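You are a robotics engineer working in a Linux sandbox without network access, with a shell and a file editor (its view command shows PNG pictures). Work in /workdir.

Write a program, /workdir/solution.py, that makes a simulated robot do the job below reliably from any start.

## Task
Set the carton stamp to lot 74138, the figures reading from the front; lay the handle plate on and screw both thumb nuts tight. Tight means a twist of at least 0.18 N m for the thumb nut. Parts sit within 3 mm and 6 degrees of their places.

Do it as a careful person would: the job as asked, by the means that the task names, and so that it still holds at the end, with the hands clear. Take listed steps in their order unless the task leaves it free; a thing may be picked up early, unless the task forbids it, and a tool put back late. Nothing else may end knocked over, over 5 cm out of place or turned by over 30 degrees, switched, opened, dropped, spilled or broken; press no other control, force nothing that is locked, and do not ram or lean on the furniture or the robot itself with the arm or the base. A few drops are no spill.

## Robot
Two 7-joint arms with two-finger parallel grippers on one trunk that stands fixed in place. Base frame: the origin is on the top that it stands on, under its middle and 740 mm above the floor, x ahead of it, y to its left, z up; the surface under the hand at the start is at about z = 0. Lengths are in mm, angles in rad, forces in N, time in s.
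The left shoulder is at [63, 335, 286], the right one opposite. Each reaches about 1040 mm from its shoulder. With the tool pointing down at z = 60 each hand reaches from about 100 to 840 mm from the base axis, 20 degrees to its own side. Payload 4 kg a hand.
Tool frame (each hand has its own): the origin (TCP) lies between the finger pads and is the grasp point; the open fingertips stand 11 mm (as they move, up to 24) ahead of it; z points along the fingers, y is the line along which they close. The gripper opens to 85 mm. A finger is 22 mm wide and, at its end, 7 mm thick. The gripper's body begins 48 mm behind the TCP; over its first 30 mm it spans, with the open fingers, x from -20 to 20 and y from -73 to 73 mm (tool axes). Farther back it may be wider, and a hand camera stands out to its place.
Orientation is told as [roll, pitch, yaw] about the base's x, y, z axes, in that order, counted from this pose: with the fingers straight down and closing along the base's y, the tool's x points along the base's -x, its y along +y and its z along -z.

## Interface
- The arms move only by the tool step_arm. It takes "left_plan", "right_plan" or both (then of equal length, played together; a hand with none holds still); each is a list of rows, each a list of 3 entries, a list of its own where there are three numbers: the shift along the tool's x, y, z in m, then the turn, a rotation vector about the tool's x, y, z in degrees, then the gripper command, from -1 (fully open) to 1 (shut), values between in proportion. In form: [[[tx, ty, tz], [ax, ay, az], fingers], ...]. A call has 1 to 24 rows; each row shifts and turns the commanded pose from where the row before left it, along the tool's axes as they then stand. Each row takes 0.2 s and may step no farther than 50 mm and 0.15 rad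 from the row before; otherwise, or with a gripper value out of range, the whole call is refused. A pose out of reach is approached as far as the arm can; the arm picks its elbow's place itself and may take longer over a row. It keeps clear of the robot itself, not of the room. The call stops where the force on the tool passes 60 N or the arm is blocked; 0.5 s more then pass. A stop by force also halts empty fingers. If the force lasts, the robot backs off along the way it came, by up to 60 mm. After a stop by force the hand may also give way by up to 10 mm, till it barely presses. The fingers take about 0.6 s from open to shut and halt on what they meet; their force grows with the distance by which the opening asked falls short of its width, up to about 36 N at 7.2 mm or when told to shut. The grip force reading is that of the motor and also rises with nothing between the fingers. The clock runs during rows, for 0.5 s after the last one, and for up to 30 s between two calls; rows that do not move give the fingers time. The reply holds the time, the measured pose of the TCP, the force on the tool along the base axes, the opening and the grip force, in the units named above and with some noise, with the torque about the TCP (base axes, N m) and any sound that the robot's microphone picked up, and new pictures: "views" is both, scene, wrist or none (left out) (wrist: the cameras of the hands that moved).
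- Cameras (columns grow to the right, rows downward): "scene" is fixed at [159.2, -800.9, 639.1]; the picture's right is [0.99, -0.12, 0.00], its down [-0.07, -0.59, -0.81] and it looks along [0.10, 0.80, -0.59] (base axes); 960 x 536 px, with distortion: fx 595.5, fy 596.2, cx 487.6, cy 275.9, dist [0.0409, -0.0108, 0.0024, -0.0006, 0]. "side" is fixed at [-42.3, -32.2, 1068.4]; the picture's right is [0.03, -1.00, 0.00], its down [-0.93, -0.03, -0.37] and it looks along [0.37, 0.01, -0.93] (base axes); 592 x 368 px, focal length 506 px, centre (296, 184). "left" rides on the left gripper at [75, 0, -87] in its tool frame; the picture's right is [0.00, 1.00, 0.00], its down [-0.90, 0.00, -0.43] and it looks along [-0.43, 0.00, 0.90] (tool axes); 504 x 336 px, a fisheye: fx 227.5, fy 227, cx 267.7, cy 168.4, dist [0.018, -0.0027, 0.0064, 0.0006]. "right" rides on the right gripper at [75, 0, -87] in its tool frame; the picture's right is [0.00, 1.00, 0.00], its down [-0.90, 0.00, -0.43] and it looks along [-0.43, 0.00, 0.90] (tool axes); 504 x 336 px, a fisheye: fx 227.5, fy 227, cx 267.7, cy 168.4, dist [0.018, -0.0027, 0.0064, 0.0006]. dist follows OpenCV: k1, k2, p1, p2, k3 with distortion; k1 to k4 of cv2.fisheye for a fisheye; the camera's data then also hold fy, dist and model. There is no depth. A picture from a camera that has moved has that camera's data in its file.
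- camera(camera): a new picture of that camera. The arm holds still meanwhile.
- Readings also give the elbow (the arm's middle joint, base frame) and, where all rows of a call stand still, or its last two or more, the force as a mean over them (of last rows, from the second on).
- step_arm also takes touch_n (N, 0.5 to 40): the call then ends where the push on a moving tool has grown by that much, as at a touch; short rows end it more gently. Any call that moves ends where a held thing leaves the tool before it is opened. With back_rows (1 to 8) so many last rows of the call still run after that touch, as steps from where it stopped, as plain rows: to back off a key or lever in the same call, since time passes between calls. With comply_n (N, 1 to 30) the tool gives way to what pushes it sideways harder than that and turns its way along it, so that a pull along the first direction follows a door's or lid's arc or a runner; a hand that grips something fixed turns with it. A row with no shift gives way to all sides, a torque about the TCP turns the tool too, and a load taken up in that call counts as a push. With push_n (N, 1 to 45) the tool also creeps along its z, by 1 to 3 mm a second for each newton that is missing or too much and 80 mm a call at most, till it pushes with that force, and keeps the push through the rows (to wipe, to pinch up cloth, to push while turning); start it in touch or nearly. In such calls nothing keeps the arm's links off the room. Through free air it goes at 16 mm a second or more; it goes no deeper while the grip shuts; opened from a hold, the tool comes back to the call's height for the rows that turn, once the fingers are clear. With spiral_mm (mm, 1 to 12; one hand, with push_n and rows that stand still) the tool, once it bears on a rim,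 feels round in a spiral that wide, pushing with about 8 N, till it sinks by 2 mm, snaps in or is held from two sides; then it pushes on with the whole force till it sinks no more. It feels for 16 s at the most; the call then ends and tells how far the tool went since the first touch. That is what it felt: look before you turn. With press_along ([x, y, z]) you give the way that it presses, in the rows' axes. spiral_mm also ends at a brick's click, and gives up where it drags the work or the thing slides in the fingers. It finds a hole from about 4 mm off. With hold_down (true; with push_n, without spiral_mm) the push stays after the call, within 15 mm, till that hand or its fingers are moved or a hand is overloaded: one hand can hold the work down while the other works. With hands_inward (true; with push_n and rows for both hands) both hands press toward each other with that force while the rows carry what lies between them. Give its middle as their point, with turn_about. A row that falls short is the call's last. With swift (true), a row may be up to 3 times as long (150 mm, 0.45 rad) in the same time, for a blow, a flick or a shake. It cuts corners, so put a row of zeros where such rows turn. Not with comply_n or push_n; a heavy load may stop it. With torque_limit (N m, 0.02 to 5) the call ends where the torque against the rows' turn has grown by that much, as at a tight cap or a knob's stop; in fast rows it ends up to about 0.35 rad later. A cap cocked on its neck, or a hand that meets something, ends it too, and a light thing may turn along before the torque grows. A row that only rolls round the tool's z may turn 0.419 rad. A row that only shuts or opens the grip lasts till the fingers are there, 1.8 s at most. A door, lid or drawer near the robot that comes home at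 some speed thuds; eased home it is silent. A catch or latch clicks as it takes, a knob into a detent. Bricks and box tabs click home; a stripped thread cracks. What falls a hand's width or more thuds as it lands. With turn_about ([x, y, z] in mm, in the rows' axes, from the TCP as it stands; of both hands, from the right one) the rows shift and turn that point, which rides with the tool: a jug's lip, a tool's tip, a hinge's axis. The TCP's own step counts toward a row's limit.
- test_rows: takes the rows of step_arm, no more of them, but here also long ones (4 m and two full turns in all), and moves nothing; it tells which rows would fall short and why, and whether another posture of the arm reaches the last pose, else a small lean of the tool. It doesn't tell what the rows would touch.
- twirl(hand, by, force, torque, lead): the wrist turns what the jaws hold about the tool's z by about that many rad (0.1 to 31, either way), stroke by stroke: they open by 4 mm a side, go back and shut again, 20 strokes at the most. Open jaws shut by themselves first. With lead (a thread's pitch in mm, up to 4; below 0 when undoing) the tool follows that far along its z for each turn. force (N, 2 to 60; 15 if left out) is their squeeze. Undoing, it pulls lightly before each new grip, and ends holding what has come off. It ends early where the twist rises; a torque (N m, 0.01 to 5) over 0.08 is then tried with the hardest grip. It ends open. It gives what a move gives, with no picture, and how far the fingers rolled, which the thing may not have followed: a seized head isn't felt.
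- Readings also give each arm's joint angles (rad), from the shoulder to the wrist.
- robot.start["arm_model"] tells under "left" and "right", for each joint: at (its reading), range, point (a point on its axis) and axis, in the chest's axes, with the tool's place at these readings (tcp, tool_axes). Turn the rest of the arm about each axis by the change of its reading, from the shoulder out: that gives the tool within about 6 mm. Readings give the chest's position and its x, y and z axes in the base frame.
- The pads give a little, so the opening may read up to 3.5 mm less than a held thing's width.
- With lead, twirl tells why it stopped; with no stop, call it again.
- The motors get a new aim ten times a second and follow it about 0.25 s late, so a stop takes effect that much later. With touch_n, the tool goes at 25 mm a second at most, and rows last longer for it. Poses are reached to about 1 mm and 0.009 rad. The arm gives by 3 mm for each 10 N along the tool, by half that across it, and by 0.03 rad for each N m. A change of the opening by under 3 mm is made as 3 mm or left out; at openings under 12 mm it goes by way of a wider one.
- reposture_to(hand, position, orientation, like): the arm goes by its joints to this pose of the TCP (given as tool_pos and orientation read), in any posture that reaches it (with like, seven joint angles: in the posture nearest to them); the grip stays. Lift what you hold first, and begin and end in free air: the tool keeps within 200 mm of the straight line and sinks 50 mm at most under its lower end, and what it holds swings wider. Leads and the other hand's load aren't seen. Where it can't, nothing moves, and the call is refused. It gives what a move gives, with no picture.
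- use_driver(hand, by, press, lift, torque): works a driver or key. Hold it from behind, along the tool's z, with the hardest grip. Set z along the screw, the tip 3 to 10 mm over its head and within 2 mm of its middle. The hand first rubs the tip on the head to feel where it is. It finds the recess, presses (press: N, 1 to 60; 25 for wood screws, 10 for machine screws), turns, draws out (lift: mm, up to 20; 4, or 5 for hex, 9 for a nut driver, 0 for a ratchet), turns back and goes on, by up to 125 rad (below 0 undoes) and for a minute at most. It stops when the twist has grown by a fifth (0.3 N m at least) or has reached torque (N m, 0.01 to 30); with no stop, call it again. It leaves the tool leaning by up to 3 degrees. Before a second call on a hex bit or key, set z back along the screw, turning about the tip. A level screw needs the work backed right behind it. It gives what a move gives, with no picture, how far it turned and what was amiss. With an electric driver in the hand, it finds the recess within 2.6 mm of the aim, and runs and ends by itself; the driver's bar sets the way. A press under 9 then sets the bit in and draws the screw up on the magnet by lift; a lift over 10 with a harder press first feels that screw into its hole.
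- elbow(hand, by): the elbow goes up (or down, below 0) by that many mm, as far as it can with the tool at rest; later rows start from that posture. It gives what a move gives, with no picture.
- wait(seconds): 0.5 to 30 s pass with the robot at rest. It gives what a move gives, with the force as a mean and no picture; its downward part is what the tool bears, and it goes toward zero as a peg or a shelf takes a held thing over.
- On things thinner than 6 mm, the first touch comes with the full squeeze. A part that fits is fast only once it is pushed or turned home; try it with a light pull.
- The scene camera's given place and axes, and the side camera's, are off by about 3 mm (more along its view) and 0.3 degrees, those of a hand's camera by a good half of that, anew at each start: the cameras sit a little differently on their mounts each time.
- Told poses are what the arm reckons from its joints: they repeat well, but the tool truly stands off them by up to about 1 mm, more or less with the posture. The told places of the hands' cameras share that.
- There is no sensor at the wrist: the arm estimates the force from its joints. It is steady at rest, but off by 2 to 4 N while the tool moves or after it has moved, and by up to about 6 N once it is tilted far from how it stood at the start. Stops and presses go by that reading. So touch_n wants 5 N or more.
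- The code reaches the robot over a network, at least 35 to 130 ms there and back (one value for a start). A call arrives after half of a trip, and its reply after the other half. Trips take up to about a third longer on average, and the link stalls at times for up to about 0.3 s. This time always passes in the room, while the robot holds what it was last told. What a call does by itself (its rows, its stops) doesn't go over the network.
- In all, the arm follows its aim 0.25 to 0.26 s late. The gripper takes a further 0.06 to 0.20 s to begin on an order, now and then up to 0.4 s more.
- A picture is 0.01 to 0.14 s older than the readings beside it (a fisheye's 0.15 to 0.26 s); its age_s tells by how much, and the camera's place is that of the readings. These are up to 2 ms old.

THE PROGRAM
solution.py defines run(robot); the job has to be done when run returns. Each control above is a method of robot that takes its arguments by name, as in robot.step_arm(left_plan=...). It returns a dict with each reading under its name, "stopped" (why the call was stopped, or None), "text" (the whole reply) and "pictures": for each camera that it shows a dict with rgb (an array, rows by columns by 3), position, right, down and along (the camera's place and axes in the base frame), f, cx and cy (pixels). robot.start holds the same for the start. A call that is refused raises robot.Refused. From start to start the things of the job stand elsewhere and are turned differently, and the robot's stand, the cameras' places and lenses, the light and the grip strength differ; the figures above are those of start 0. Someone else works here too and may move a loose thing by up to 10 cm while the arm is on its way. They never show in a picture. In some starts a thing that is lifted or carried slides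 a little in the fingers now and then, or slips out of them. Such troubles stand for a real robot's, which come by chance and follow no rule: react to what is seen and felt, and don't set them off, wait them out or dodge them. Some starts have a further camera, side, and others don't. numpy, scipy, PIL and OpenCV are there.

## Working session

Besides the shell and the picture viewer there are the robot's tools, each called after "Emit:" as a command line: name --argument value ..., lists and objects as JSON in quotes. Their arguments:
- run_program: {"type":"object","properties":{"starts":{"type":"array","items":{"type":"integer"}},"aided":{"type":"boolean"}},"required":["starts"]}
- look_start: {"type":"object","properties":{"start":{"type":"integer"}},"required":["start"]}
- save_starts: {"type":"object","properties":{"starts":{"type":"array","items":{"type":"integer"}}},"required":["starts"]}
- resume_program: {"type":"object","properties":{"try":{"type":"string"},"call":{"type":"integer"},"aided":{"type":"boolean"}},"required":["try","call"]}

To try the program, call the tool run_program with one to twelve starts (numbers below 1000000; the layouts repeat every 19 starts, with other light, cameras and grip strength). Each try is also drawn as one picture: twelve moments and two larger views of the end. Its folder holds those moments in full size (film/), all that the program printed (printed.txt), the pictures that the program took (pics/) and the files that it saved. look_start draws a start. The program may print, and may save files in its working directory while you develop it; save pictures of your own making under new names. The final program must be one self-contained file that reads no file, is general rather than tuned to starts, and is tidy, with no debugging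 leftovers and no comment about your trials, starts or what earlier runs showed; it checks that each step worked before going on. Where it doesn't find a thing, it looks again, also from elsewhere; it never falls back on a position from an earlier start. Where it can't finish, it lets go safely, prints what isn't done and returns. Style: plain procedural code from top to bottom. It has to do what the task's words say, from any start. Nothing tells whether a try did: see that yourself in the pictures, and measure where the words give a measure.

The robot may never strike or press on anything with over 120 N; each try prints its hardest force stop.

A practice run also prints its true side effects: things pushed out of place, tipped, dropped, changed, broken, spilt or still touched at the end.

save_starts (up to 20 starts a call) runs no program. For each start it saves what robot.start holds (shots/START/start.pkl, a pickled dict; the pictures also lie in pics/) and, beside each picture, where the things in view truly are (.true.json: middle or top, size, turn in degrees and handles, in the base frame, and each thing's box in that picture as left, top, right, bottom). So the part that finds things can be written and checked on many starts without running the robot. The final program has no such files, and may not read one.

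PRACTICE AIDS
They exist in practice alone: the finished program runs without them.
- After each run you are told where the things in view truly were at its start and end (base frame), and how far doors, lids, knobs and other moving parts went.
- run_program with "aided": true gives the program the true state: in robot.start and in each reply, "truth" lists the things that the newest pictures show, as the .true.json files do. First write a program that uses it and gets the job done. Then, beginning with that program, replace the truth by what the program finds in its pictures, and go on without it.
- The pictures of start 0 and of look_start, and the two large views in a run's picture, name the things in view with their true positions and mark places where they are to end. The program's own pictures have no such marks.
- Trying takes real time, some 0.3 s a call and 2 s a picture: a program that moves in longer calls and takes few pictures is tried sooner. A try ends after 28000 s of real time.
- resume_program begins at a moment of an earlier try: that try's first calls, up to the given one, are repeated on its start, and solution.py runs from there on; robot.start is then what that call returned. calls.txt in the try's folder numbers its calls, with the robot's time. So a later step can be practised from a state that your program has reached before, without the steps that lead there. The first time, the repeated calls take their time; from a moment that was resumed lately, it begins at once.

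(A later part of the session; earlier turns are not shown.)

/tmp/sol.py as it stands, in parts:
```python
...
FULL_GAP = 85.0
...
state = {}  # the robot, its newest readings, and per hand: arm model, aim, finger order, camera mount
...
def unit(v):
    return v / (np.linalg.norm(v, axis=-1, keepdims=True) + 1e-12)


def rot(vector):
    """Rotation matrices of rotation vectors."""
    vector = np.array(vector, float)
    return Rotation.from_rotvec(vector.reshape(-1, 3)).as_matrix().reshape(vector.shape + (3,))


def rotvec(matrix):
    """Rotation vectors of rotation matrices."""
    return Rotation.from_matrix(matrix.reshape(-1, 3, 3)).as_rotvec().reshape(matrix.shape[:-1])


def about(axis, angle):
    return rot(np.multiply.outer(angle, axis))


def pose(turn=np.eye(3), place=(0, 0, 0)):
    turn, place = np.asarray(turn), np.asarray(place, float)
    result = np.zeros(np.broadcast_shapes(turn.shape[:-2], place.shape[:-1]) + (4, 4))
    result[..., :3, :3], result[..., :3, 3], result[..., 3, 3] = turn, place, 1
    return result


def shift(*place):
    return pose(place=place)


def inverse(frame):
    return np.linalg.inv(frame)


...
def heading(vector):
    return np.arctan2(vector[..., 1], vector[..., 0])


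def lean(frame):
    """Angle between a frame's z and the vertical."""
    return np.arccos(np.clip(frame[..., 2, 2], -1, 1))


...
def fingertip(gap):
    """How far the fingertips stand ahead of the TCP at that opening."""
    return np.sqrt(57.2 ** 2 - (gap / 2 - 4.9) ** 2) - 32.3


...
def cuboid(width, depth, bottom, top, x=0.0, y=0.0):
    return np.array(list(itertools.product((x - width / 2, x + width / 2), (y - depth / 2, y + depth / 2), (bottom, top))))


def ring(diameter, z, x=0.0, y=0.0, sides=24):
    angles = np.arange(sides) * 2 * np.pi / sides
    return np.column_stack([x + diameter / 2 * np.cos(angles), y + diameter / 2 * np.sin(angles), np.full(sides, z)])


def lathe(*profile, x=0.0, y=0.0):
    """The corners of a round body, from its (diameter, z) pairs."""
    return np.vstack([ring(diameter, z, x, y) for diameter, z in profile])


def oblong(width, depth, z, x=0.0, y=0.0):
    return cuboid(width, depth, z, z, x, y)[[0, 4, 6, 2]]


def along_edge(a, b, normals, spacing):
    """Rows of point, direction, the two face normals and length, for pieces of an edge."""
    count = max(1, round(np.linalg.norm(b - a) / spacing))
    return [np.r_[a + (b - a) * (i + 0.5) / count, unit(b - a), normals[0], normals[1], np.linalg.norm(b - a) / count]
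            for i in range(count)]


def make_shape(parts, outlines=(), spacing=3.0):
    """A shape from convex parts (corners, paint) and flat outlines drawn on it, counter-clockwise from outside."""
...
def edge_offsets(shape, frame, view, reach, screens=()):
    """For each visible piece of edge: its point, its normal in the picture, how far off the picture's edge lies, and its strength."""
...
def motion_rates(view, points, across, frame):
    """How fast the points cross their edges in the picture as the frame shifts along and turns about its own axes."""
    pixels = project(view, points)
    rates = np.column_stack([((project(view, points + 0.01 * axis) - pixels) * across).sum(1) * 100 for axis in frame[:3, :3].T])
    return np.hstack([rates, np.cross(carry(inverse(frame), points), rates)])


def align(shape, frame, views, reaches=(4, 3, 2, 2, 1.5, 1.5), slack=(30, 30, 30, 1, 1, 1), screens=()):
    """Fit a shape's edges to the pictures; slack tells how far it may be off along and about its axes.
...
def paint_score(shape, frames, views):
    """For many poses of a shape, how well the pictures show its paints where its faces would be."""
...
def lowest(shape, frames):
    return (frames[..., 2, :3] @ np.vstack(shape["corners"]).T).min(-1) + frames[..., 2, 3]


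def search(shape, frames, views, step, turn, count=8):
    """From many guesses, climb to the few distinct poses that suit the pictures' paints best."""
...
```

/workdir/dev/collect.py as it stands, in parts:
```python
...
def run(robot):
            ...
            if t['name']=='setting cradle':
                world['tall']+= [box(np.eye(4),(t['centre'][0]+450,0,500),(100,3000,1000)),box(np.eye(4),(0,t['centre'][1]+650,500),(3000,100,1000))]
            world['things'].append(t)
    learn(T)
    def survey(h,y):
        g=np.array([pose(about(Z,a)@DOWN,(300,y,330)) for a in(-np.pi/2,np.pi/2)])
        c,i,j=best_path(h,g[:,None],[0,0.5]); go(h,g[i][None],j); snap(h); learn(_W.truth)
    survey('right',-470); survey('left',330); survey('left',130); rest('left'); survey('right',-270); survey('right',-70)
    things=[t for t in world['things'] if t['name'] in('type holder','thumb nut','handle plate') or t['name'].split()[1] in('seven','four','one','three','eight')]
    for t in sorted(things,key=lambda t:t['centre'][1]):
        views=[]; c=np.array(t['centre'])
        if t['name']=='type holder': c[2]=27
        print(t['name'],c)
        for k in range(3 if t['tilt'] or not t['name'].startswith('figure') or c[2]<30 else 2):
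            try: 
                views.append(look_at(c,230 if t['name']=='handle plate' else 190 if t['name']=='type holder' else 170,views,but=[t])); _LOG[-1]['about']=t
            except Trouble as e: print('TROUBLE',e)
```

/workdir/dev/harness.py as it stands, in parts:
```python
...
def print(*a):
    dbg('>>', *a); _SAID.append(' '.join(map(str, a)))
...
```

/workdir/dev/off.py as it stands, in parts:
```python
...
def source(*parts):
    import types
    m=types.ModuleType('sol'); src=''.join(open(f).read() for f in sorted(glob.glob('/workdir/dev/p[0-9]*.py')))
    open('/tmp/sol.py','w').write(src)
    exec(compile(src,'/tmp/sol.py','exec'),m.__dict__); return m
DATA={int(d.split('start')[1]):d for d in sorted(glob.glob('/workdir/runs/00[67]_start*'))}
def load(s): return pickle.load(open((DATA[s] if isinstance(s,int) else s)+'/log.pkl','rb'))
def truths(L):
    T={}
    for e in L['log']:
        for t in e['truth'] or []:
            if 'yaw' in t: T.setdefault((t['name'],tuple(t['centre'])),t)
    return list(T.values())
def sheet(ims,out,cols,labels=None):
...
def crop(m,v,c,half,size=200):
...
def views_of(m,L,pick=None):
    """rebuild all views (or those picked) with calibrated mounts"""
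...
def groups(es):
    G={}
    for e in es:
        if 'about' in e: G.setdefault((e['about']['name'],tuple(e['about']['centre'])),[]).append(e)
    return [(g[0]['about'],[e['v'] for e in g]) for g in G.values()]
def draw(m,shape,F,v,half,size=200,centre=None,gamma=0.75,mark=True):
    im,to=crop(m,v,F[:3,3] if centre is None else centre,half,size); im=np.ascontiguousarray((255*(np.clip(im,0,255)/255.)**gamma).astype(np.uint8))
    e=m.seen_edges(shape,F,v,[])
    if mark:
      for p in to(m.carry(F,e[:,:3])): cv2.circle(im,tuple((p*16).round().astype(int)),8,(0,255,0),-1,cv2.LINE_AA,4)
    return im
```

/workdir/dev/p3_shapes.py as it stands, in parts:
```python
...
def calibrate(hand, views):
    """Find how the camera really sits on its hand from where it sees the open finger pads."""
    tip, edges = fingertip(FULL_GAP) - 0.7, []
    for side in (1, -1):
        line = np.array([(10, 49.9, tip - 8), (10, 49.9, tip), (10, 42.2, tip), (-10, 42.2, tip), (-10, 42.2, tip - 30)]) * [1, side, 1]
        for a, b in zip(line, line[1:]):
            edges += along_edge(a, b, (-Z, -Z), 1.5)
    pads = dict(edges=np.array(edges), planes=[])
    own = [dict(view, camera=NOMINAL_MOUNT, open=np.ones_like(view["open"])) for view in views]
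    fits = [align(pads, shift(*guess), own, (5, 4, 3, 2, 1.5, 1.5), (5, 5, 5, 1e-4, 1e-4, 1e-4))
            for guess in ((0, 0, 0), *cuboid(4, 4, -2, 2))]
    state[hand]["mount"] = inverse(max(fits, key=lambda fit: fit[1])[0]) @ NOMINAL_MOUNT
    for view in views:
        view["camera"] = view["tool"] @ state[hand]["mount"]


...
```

```bash
cd /workdir; cat > /tmp/a.py <<'E'
import sys; sys.path.insert(0,'dev')
from off import *
m=source()
H=m.make_shape([(m.cuboid(192,36.2,-3,0),'steel')],[m.oblong(16.5,20.4,0,x=21*i) for i in range(-2,3)])
def pads(p):
    xn,xf,yi,yo,tip=p; edges=[]
    for side in (1,-1):
        line=np.array([(xn,yo,tip-8),(xn,yo,tip),(xn,yi,tip),(xf,yi,tip),(xf,yi,tip-30)])*[1,side,1]
        for k,(a,b) in enumerate(zip(line,line[1:])): edges+=m.along_edge(a,b,(-m.Z,-m.Z),1.5)
    return dict(edges=np.array(edges),planes=[])
items=[]
for s in DATA:
    L=load(s); es=views_of(m,L,lambda i,e:e.get('about',{}).get('name','')=='type holder' or (i<5 and e['view']['hand']=='right'))
    t,V=groups(es)[0]; c=np.array(t['centre']);c[2]=28.1
    F0=m.pose(m.about(m.Z,-np.pi/2),c); mount=m.state['right']['mount']
    for reach in(3,2,2,1.5,1.5):
        away=m.inverse(m.NOMINAL_MOUNT)@mount; st_=1/np.square([3,3,3,.0006,.0006,.0006])
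        A=np.diag(st_);b=-st_*np.r_[away[:3,3],m.rotvec(away[:3,:3])]
        for v in V:
            v['camera']=v['tool']@mount
            ed,pts,ac,off,st=m.edge_offsets(H,F0,v,reach); w=st/(1+(3*off/reach)**2)*0.05
            r=-m.motion_rates(v,pts,ac,v['camera']); A+=r.T*w@r; b+=r.T@(w*off)
        d=np.linalg.solve(A,b); mount=mount@m.pose(m.rot(d[3:]),d[:3])
    own=[dict(e['v'],camera=mount,open=np.ones((336,504),np.float32)) for e in es[:3]]
    items.append((s,mount,own))
p=np.array([10.5,-10.5,42.4,49.9,10.2])
for reach in (4,3,3,2,2,2):
    P=pads(p);A=np.eye(6)*1e-2;b=np.zeros(6)
    for s,mount,own in items:
        for v in own:
            ed,pts,ac,off,st=m.edge_offsets(P,np.eye(4),v,reach); r=m.motion_rates(v,pts,ac,np.eye(4)); sg=np.sign(ed[:,1])
            J=np.column_stack([r[:,0]*(np.abs(ed[:,0]-p[0])<.01),r[:,0]*(np.abs(ed[:,0]-p[1])<.01),r[:,1]*sg*(np.abs(np.abs(ed[:,1])-p[2])<.01),r[:,1]*sg*(np.abs(np.abs(ed[:,1])-p[3])<.01),r[:,2],r[:,1]])
            w=st/(1+(off/1.5)**2);A+=J.T*w@J;b+=J.T@(w*off)
    A[0,0]+=1e5;A[1,1]+=1e5;A[0,1]+=1e5;A[1,0]+=1e5
    d=np.linalg.solve(A,b);p+=d[:5];print(p,d[5])
P=pads(p)
for s,mount,own in items:
    own=[dict(v,camera=m.NOMINAL_MOUNT) for v in own]
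    fits=[m.align(P,m.shift(*g),own,(5,4,3,2,1.5,1.5),(5,5,5,1e-4,1e-4,1e-4)) for g in((0,0,0),*m.cuboid(4,4,-2,2))]
    F,q=max(fits,key=lambda f:f[1]); print(s,(m.inverse(F)@m.NOMINAL_MOUNT-mount)[:3,3],np.array([f[1] for f in fits]))
E
python /tmp/a.py
```

```text
[ 9.74 -9.74 42.13 49.99  9.07] 0.2822594424286143
[ 9.61 -9.61 42.08 50.1   8.86] 0.27475281787593736
[ 9.58 -9.58 42.07 50.15  8.8 ] 0.2730103059358872
[ 9.57 -9.57 42.06 50.16  8.79] 0.2715911543379106
[ 9.57 -9.57 42.06 50.16  8.79] 0.2713522777137795
[ 9.57 -9.57 42.06 50.17  8.79] 0.2710769012791917
0 [-0.65 -0.05  0.91] [0.7  0.28 0.7  0.31 0.25 0.7  0.7  0.59 0.7 ]
2 [ 0.08 -0.05 -0.87] [0.71 0.32 0.31 0.35 0.29 0.71 0.71 0.71 0.71]
1 [-0.14 -0.27 -0.03] [0.73 0.32 0.5  0.33 0.73 0.39 0.4  0.73 0.73]
10 [ 0.04 -0.42 -0.3 ] [0.74 0.74 0.74 0.28 0.42 0.74 0.74 0.39 0.74]
11 [ 0.54 -0.7   0.26] [0.7  0.26 0.36 0.34 0.38 0.7  0.7  0.7  0.7 ]
12 [ 0.58 -0.53  0.28] [0.72 0.3  0.34 0.31 0.4  0.72 0.72 0.72 0.72]
14 [-0.16 -0.41  0.35] [0.72 0.37 0.39 0.72 0.72 0.36 0.24 0.72 0.72]
15 [ 0.52 -0.54 -0.28] [0.74 0.36 0.74 0.74 0.74 0.38 0.2  0.74 0.74]
3 [-0.41 -0.16  0.5 ] [0.39 0.33 0.39 0.08 0.27 0.71 0.71 0.14 0.13]
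4 [-0.12 -0.02 -0.78] [0.71 0.32 0.36 0.34 0.41 0.19 0.36 0.71 0.71]
5 [-0.13 -0.58 -0.25] [0.74 0.74 0.74 0.18 0.15 0.74 0.74 0.35 0.36]
6 [ 0.32 -0.36 -1.27] [0.72 0.72 0.72 0.18 0.14 0.72 0.72 0.38 0.33]
7 [ 0.23 -0.4  -0.41] [0.72 0.72 0.72 0.27 0.4  0.72 0.72 0.38 0.72]
9 [ 0.3  -0.09  1.39] [0.71 0.72 0.71 0.28 0.39 0.72 0.72 0.14 0.14]
```

```bash
cd /workdir; python - <<'E'
s=open('dev/p3_shapes.py').read()
a=s.index('    tip, edges = fingertip(FULL_GAP)'); b=s.index('        for a, b in zip(line')
s=s[:a]+'''    outline, edges = np.array([(9.6, 50.1, 1), (9.6, 50.1, 8.8), (9.6, 42.1, 8.8), (-9.6, 42.1, 8.8), (-9.6, 42.1, -21)]), []
    for line in (outline, outline * [1, -1, 1]):
'''+s[b:]
s=s.replace("for guess in ((0, 0, 0), *cuboid(4, 4, -2, 2))]","for guess in itertools.product((-3, 0, 3), repeat=3)]")
open('dev/p3_shapes.py','w').write(s)
E
cat > /tmp/a.py <<'E'
import sys; sys.path.insert(0,'dev')
from off import *
m=source()
ims=[];lab=[]
for s in (0,3,7,12,14):
    L=load(s); es=views_of(m,L,lambda i,e:e.get('about',{}).get('name','')=='thumb nut')
    for t,vs in groups(es):
        for v in vs:
            im,to=crop(m,v,t['centre'],26,170); im=im.astype(float); im=255*np.clip(im/np.percentile(im,97),0,1)**.6
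            ims.append(im);lab.append(f"{s} {t['tilt']} z{t['centre'][2]}")
sheet(ims[:27],'v1.png',9,lab)
ims=[];lab=[]
for s in (2,4,11,1):
    L=load(s); es=views_of(m,L,lambda i,e:e.get('about',{}).get('name','')=='handle plate')
    for t,vs in groups(es):
        for v in vs:
            im,to=crop(m,v,t['centre'],105,380); im=im.astype(float); im=255*np.clip(im/255,0,1)**.7
            ims.append(im);lab.append(f"{s} {t['tilt']} z{t['centre'][2]}")
sheet(ims[:8],'v2.png',4,lab)
E
python /tmp/a.py
```

```text
(no output)
```

View /workdir/v1.png

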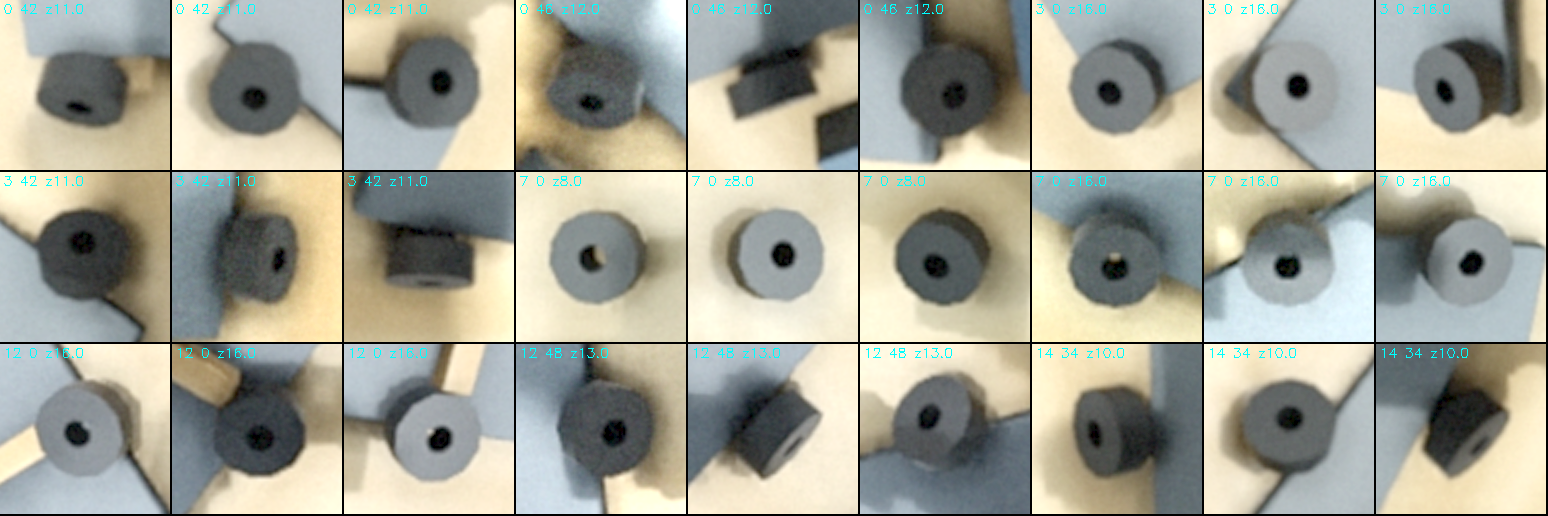

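View /workdir/v2.png

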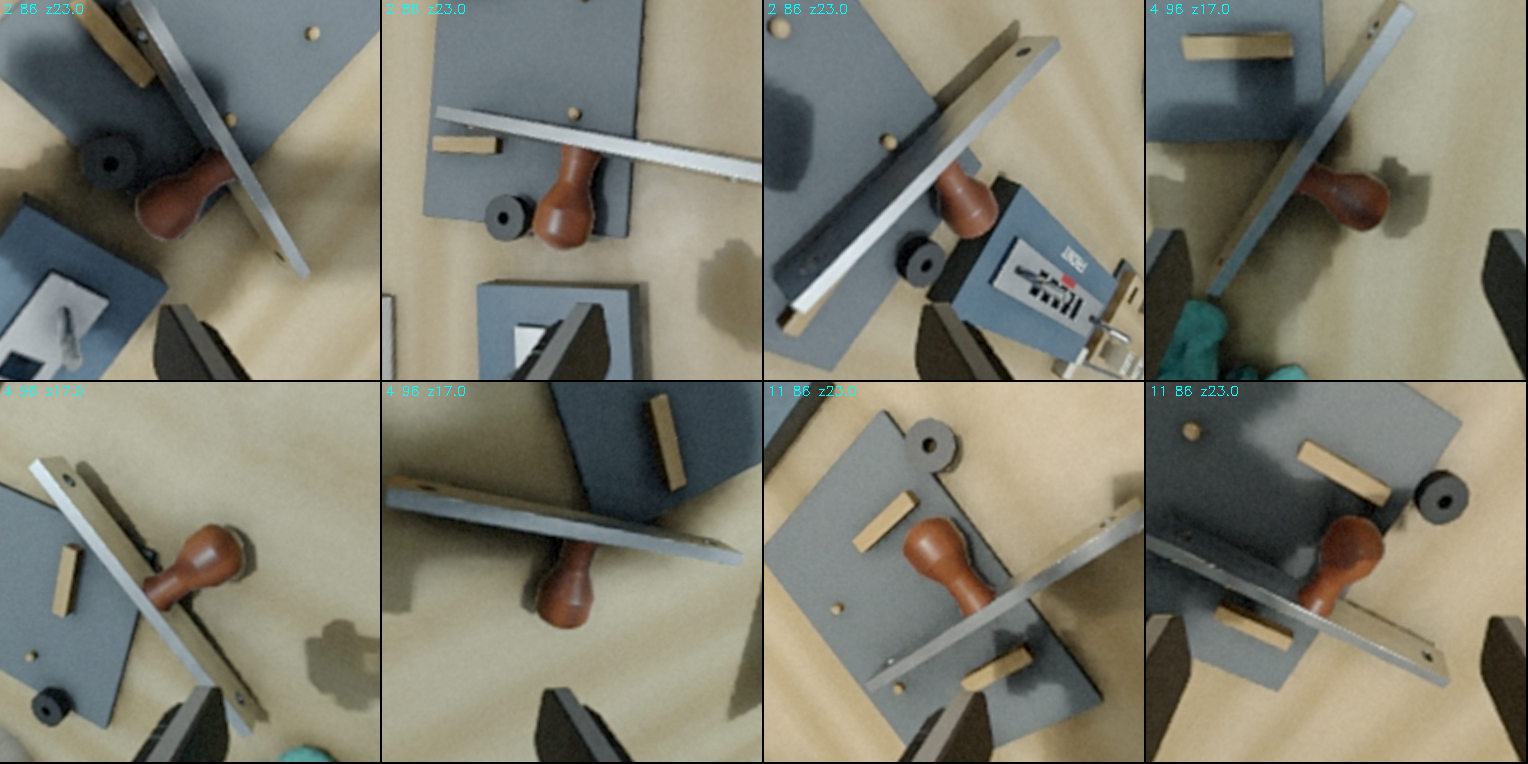

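```bash
cd /workdir; cat > dev/p4_things.py <<'E'
# ---------------------------------------------------------------- the things of the job

SLOT_PITCH, STUD_SPAN, HOLDER_TOP, STUD_TOP = 21.0, 80.0, 28.0, 69.0
SHAPES = dict(
    type=dict(make_shape([(cuboid(19.3, 25.7, 1.8, 19.4), "ivory"), (cuboid(15.2, 19.6, -17.6, 1.8), "ivory"),
                          (cuboid(14.2, 18.2, -19.4, -17.6), "red")]), printed=True),
    nut=make_shape([(lathe((27.6, -2.5), (27.6, 7.5)), "dark"), (lathe((20, -7.5), (20, -2.5)), "dark")],
                   [ring(7.2, 7.5, sides=12), ring(7.2, -7.5, sides=12)[::-1]]),
    plate=make_shape([(cuboid(192, 32, -32, -24), "steel"), (lathe((21, -24), (16.5, -10)), "red"),
                      (lathe((16.5, -10), (17, -5), (29, 10), (32, 17), (30, 24), (22, 30), (10, 32)), "red")],
                     [ring(8, z, x, sides=12)[::way] for x in (-STUD_SPAN, STUD_SPAN) for z, way in ((-24, 1), (-32, -1))], 4),
    holder=make_shape([(cuboid(192, 36.2, -5, 0), "steel")], [oblong(16.5, 20.4, 0, SLOT_PITCH * i) for i in range(-2, 3)]),
    cradle=make_shape([(cuboid(236, 96, 0, 23), "blue")], spacing=6),
    board=make_shape([(cuboid(210, 150, 0, 8), "slate")], spacing=6),
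    rack=make_shape([(cuboid(210, 130, 0, 6), "slate"), (cuboid(200, 120, 6, 22), "wood")], spacing=6))


E
cat > /tmp/t.py <<'E'
import sys,time; sys.path.insert(0,'dev')
from off import *
m=source()
rng=np.random.default_rng(1)
ims=[];lab=[];res=[]
T=m.SHAPES['plate'];print(len(T['patches']),len(T['edges']))
turns=np.array([m.about(m.Z,y)@m.about(m.X,t) for y in np.arange(24)*np.pi/12 for t in (0,np.pi/2)])
for s in DATA:
    L=load(s); es=views_of(m,L,lambda i,e:e.get('about',{}).get('name','').startswith('handle'))
    for t,vs in groups(es):
        t0=time.time()
        c=np.array(t['centre'])+rng.normal(size=3)*4
        fr=m.pose(turns[:,None],c+np.vstack([np.zeros(3),m.cuboid(12,12,-5,5)])).reshape(-1,4,4)
        fr[:,2,3]-=np.minimum(m.lowest(T,fr),0)
        cand=m.search(T,fr,vs,3,0.07,4)
        fits=[m.align(T,F,vs,(6,5,4,3,2,2,1.5,1.5)) for F in cand]
        ps=m.paint_score(T,np.array([f[0] for f in fits]),vs)
        k=np.argmax([f[1]+.5*p for f,p in zip(fits,ps)]);F,q=fits[k]
        err=F[:3,3]-t['centre']
        print(s,t['tilt'],f"{np.degrees(m.lean(F)):.1f}",t['yaw'],f"{np.degrees(m.heading(F[:3,0])):.1f}",err,f"q{q:.2f} p{ps[k]:.2f} k{k} {time.time()-t0:.1f}s")
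        ims.append(draw(m,T,F,vs[0],105,300));lab.append(f"{s}")
        if q>.4:
          for v in vs:
            ed,pts,ac,off,st=m.edge_offsets(T,F,v,3); r=m.motion_rates(v,pts,ac,F)
            for a,rr,o,w in zip(ed,r,off,st):
                n=m.unit(a[6:9]+a[9:12])
                if a[2]>-23.9 and w>1: res.append((round(a[2]/4)*4,o/(rr[:3]@n)))
                elif abs(abs(a[0])-80)<5 and abs(a[1])<5 and w>1: res.append((-99,o/(rr[:2]@m.unit(np.r_[a[0]-80*np.sign(a[0]),a[1]]))))
for k in sorted({r[0] for r in res}): x=[r[1] for r in res if r[0]==k]; print(k,np.median(x).round(2),len(x),end=' | ')
sheet(ims,'v1.png',5,lab)
E
python /tmp/t.py
```

```text
522 856
0 11 8.0 172.0 -7.5 [ 0.4  -0.93 -1.4 ] q0.39 p0.13 k0 0.9s
2 86 89.6 -16.0 163.8 [-1.65  0.13 -5.6 ] q0.55 p0.20 k1 0.9s
1 0 4.5 161.0 -18.7 [-1.1  -0.72  0.02] q0.42 p0.36 k0 0.9s
10 0 3.9 -124.0 55.5 [ 0.74 -0.47  0.27] q0.40 p0.37 k2 0.9s
11 86 84.1 -1.0 179.3 [-1.53  1.53 -2.53] q0.49 p0.16 k1 1.0s
12 0 3.7 -69.0 -69.1 [1.41 0.14 1.35] q0.32 p0.51 k2 1.0s
14 0 3.4 -173.0 -173.0 [0.71 0.41 0.37] q0.37 p0.50 k0 1.0s
15 9 7.8 115.0 -65.4 [-1.98 -1.32 -0.05] q0.51 p0.12 k0 0.9s
3 0 3.6 -96.0 84.0 [ 0.88 -0.54  0.84] q0.38 p0.45 k1 1.0s
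4 96 93.7 58.0 57.6 [ 0.63 -0.11 -1.45] q0.52 p0.08 k0 0.9s
5 10 12.0 109.0 108.3 [ 0.85  0.31 -0.2 ] q0.32 p0.34 k3 1.0s
6 86 87.1 -179.0 1.6 [ 0.18  0.48 -1.17] q0.39 p0.30 k0 1.0s
7 0 3.6 -89.0 90.7 [-0.85  0.74 -0.02] q0.37 p0.29 k2 1.0s
9 0 4.3 86.0 86.0 [0.91 0.49 0.14] q0.40 p0.36 k0 1.0s
-99 -0.19 387 | -24 -0.31 26 | -20 0.09 25 | -16 0.95 23 | -12 0.5 18 | -8 -0.07 162 | -4 0.4 33 | 0 -0.06 35 | 4 0.53 34 | 8 0.82 57 | 12 0.6 39 | 16 -0.01 104 | 20 0.27 41 | 24 0.28 176 | 28 0.11 27 | 32 -0.17 113 | 
```

View /workdir/v1.png

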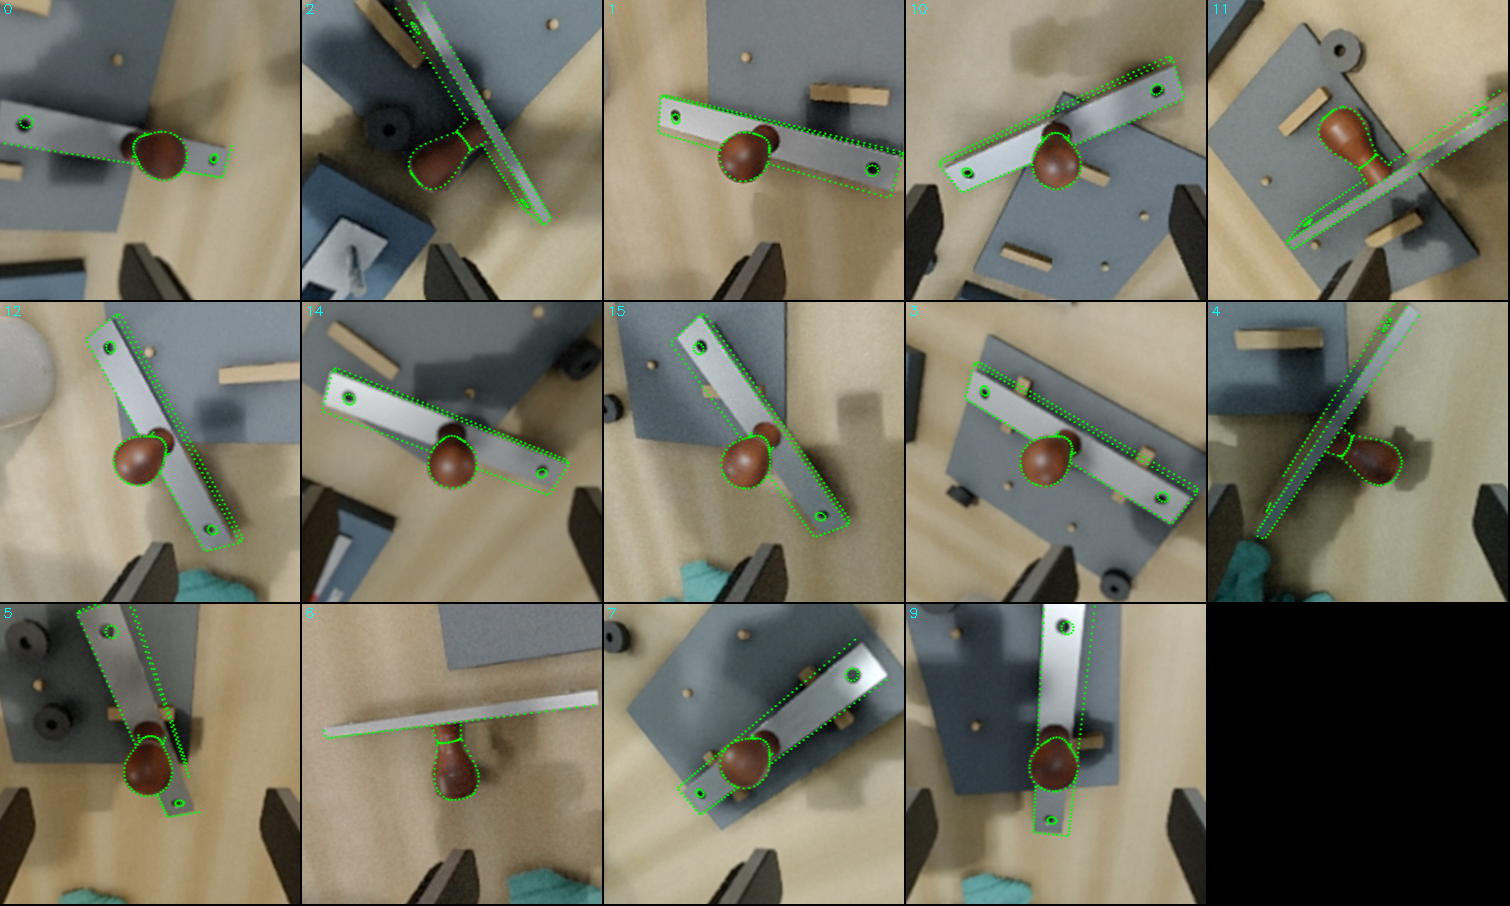

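```bash
cd /workdir; cat > /tmp/t.py <<'E'
import sys,time; sys.path.insert(0,'dev')
from off import *
m=source()
from scipy.optimize import minimize
def plate(w=26,th=8,hole=8,L=192):
    z=-32+th
    return m.make_shape([(m.cuboid(L,w,-32,z),"steel"),(m.lathe((21,z),(17.5,-10)),"red"),(m.lathe((17.5,-10),(17.5,-5),(30,10),(32,17),(30.4,24),(22,30),(10,32)),"red")],
        [m.ring(hole,zz,x,sides=12)[::way] for x in(-80,80) for zz,way in((z,1),(-32,-1))],4)
def nut(D=27.6,z=-2.5,d=20,hole=7.2):
    return m.make_shape([(m.lathe((D,z),(D,7.5)),"dark"),(m.lathe((d,-7.5),(d,z)),"dark")],[m.ring(hole,7.5,sides=12)])
def rack(w=200,d=120,h=6,top=22): return m.make_shape([(m.cuboid(210,130,0,h),"slate"),(m.cuboid(w,d,h,top),"wood")],spacing=6)
P=[];N=[];K=[]
tp=np.array([m.about(m.Z,y)@m.about(m.X,t) for y in np.arange(24)*np.pi/12 for t in (0,np.pi/2)])
tn=np.array([np.eye(3)]+[m.about(m.Z,y)@m.about(m.X,t) for y in np.arange(8)*np.pi/4 for t in (.4,.8)])
def fit(T,turns,t,vs,tr):
    fr=m.pose(turns[:,None],np.array(t['centre'])+np.vstack([np.zeros(3),m.cuboid(2,2,-1,1)])).reshape(-1,4,4)
    fits=[m.align(T,F,vs,(4,4,3,2,2,1.5,1.5)) for F in list(m.search(T,fr,vs,2,tr,4))+list(fr[::9][:17 if len(turns)<20 else 0])]
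    return max(fits,key=lambda f:f[1])
for s in DATA:
    L=load(s); es=views_of(m,L,lambda i,e:e.get('about',{}).get('name','') not in('','type holder'))
    rk=[t for t in truths(L) if t['name']=='type rack'][0]; rv=[]
    for t,vs in groups(es):
        if t['name']=='handle plate': P.append((t,vs,fit(plate(),tp,t,vs,.07)[0]))
        elif t['name']=='thumb nut':
            F,q=fit(nut(),tn,t,vs,.15); print(s,t['tilt'],np.degrees(m.lean(F)).round(),F[:3,3]-t['centre'],round(q,2),end=' | ');N.append((t,vs,F))
        elif t['centre'][2]>30: rv+=vs
        for v in vs: del v['paints'],v['unprinted']
    if rv: K.append((rk,rv[:4],m.pose(m.about(m.Z,np.radians(rk['yaw'])),rk['centre'][:2]+[0])))
def scan(f,I,**opts):
    for k,vals in opts.items():
        out=[]
        for x in vals:
            T=f(**{k:x}); r=[m.align(T,F,vs,(2,2,1.5,1.5)) for t,vs,F in I]
            out.append(f"{x}:{np.mean([a[1] for a in r]):.3f}(z{np.median([a[0][2,3]-i[0]['centre'][2] for a,i in zip(r,I)]):.1f})")
        print(k,*out)
print()
scan(plate,P,w=[24,25,26,27,28,30],th=[6,7,8,9],hole=[7,7.5,8,8.5],L=[191,192,193])
scan(nut,N,D=[27,27.5,28],z=[-4.5,-3.5,-2.5,-1.5],d=[16,18,20,22,24],hole=[6.5,7,7.5,8])
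scan(rack,K,w=[196,198,200,202],d=[112,116,118,120],h=[4,5,6,7,8,10],top=[20,21,22])
sheet([draw(m,rack(),F,vs[0],130,380) for t,vs,F in K[:4]],'v1.png',4)
E
python /tmp/t.py
```

```text
0 42 41.0 [-0.21 -0.2  -0.46] 0.55 | 0 46 40.0 [ 1.18 -0.02  0.08] 0.4 | 2 41 37.0 [-0.63 -0.44 -0.85] 0.45 | 2 0 1.0 [0.19 0.18 0.6 ] 0.42 | 1 0 1.0 [-0.22  0.19 -0.22] 0.56 | 1 0 0.0 [-0.07 -0.35  0.25] 0.58 | 10 0 0.0 [-0.51 -0.49 -0.14] 0.62 | 10 0 0.0 [-0.08  0.29 -0.11] 0.68 | 11 0 0.0 [-0.05  0.87 -0.24] 0.61 | 11 13 13.0 [ 0.05 -0.19  0.43] 0.54 | 12 0 0.0 [ 0.76  0.67 -0.69] 0.59 | 12 48 48.0 [-0.39  0.8  -0.14] 0.47 | 14 34 35.0 [ 0.19 -0.36  0.59] 0.53 | 14 0 1.0 [ 0.48  0.43 -0.69] 0.67 | 15 0 1.0 [-1.21  0.31  0.24] 0.66 | 15 0 1.0 [-1.49  0.31 -1.68] 0.46 | 3 0 1.0 [ 0.59 -0.42 -0.58] 0.59 | 3 42 41.0 [0.44 0.1  1.06] 0.42 | 4 0 0.0 [ 0.71  0.   -0.43] 0.49 | 4 0 2.0 [-0.29 -0.27 -1.21] 0.52 | 5 0 2.0 [ 0.93  0.02 -0.05] 0.52 | 5 0 1.0 [ 0.86  0.41 -0.16] 0.56 | 6 0 1.0 [-0.35  0.42 -0.62] 0.58 | 6 0 1.0 [0.34 0.07 0.21] 0.54 | 7 0 0.0 [-0.4   0.33 -0.56] 0.72 | 7 0 1.0 [-0.47  0.26 -0.31] 0.56 | 9 0 0.0 [ 0.01  0.62 -0.95] 0.39 | 9 0 2.0 [ 0.37  0.68 -0.96] 0.42 | 
w 24:0.479(z0.3) 25:0.522(z-0.3) 26:0.556(z-0.6) 27:0.538(z-0.4) 28:0.477(z-0.4) 30:0.375(z-1.0)
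th 6:0.508(z0.8) 7:0.548(z0.1) 8:0.556(z-0.6) 9:0.525(z-0.9)
hole 7:0.550(z-0.6) 7.5:0.553(z-0.6) 8:0.556(z-0.6) 8.5:0.557(z-0.6)
L 191:0.555(z-0.5) 192:0.556(z-0.6) 193:0.552(z-0.6)
D 27:0.489(z-0.2) 27.5:0.529(z-0.2) 28:0.528(z-0.2)
z -4.5:0.530(z-0.1) -3.5:0.546(z-0.2) -2.5:0.533(z-0.2) -1.5:0.505(z-0.3)
d 16:0.538(z-0.2) 18:0.536(z-0.2) 20:0.533(z-0.2) 22:0.530(z-0.2) 24:0.535(z-0.3)
hole 6.5:0.510(z-0.3) 7:0.525(z-0.3) 7.5:0.545(z-0.2) 8:0.561(z-0.2)
w 196:0.438(z-11.4) 198:0.417(z-11.6) 200:0.398(z-11.6) 202:0.388(z-11.8)
d 112:0.489(z-11.2) 116:0.389(z-11.1) 118:0.397(z-11.0) 120:0.398(z-11.6)
h 4:0.395(z-11.4) 5:0.392(z-11.5) 6:0.398(z-11.6) 7:0.412(z-11.7) 8:0.422(z-12.0) 10:0.422(z-12.5)
top 20:0.429(z-10.8) 21:0.416(z-11.1) 22:0.398(z-11.6)
```

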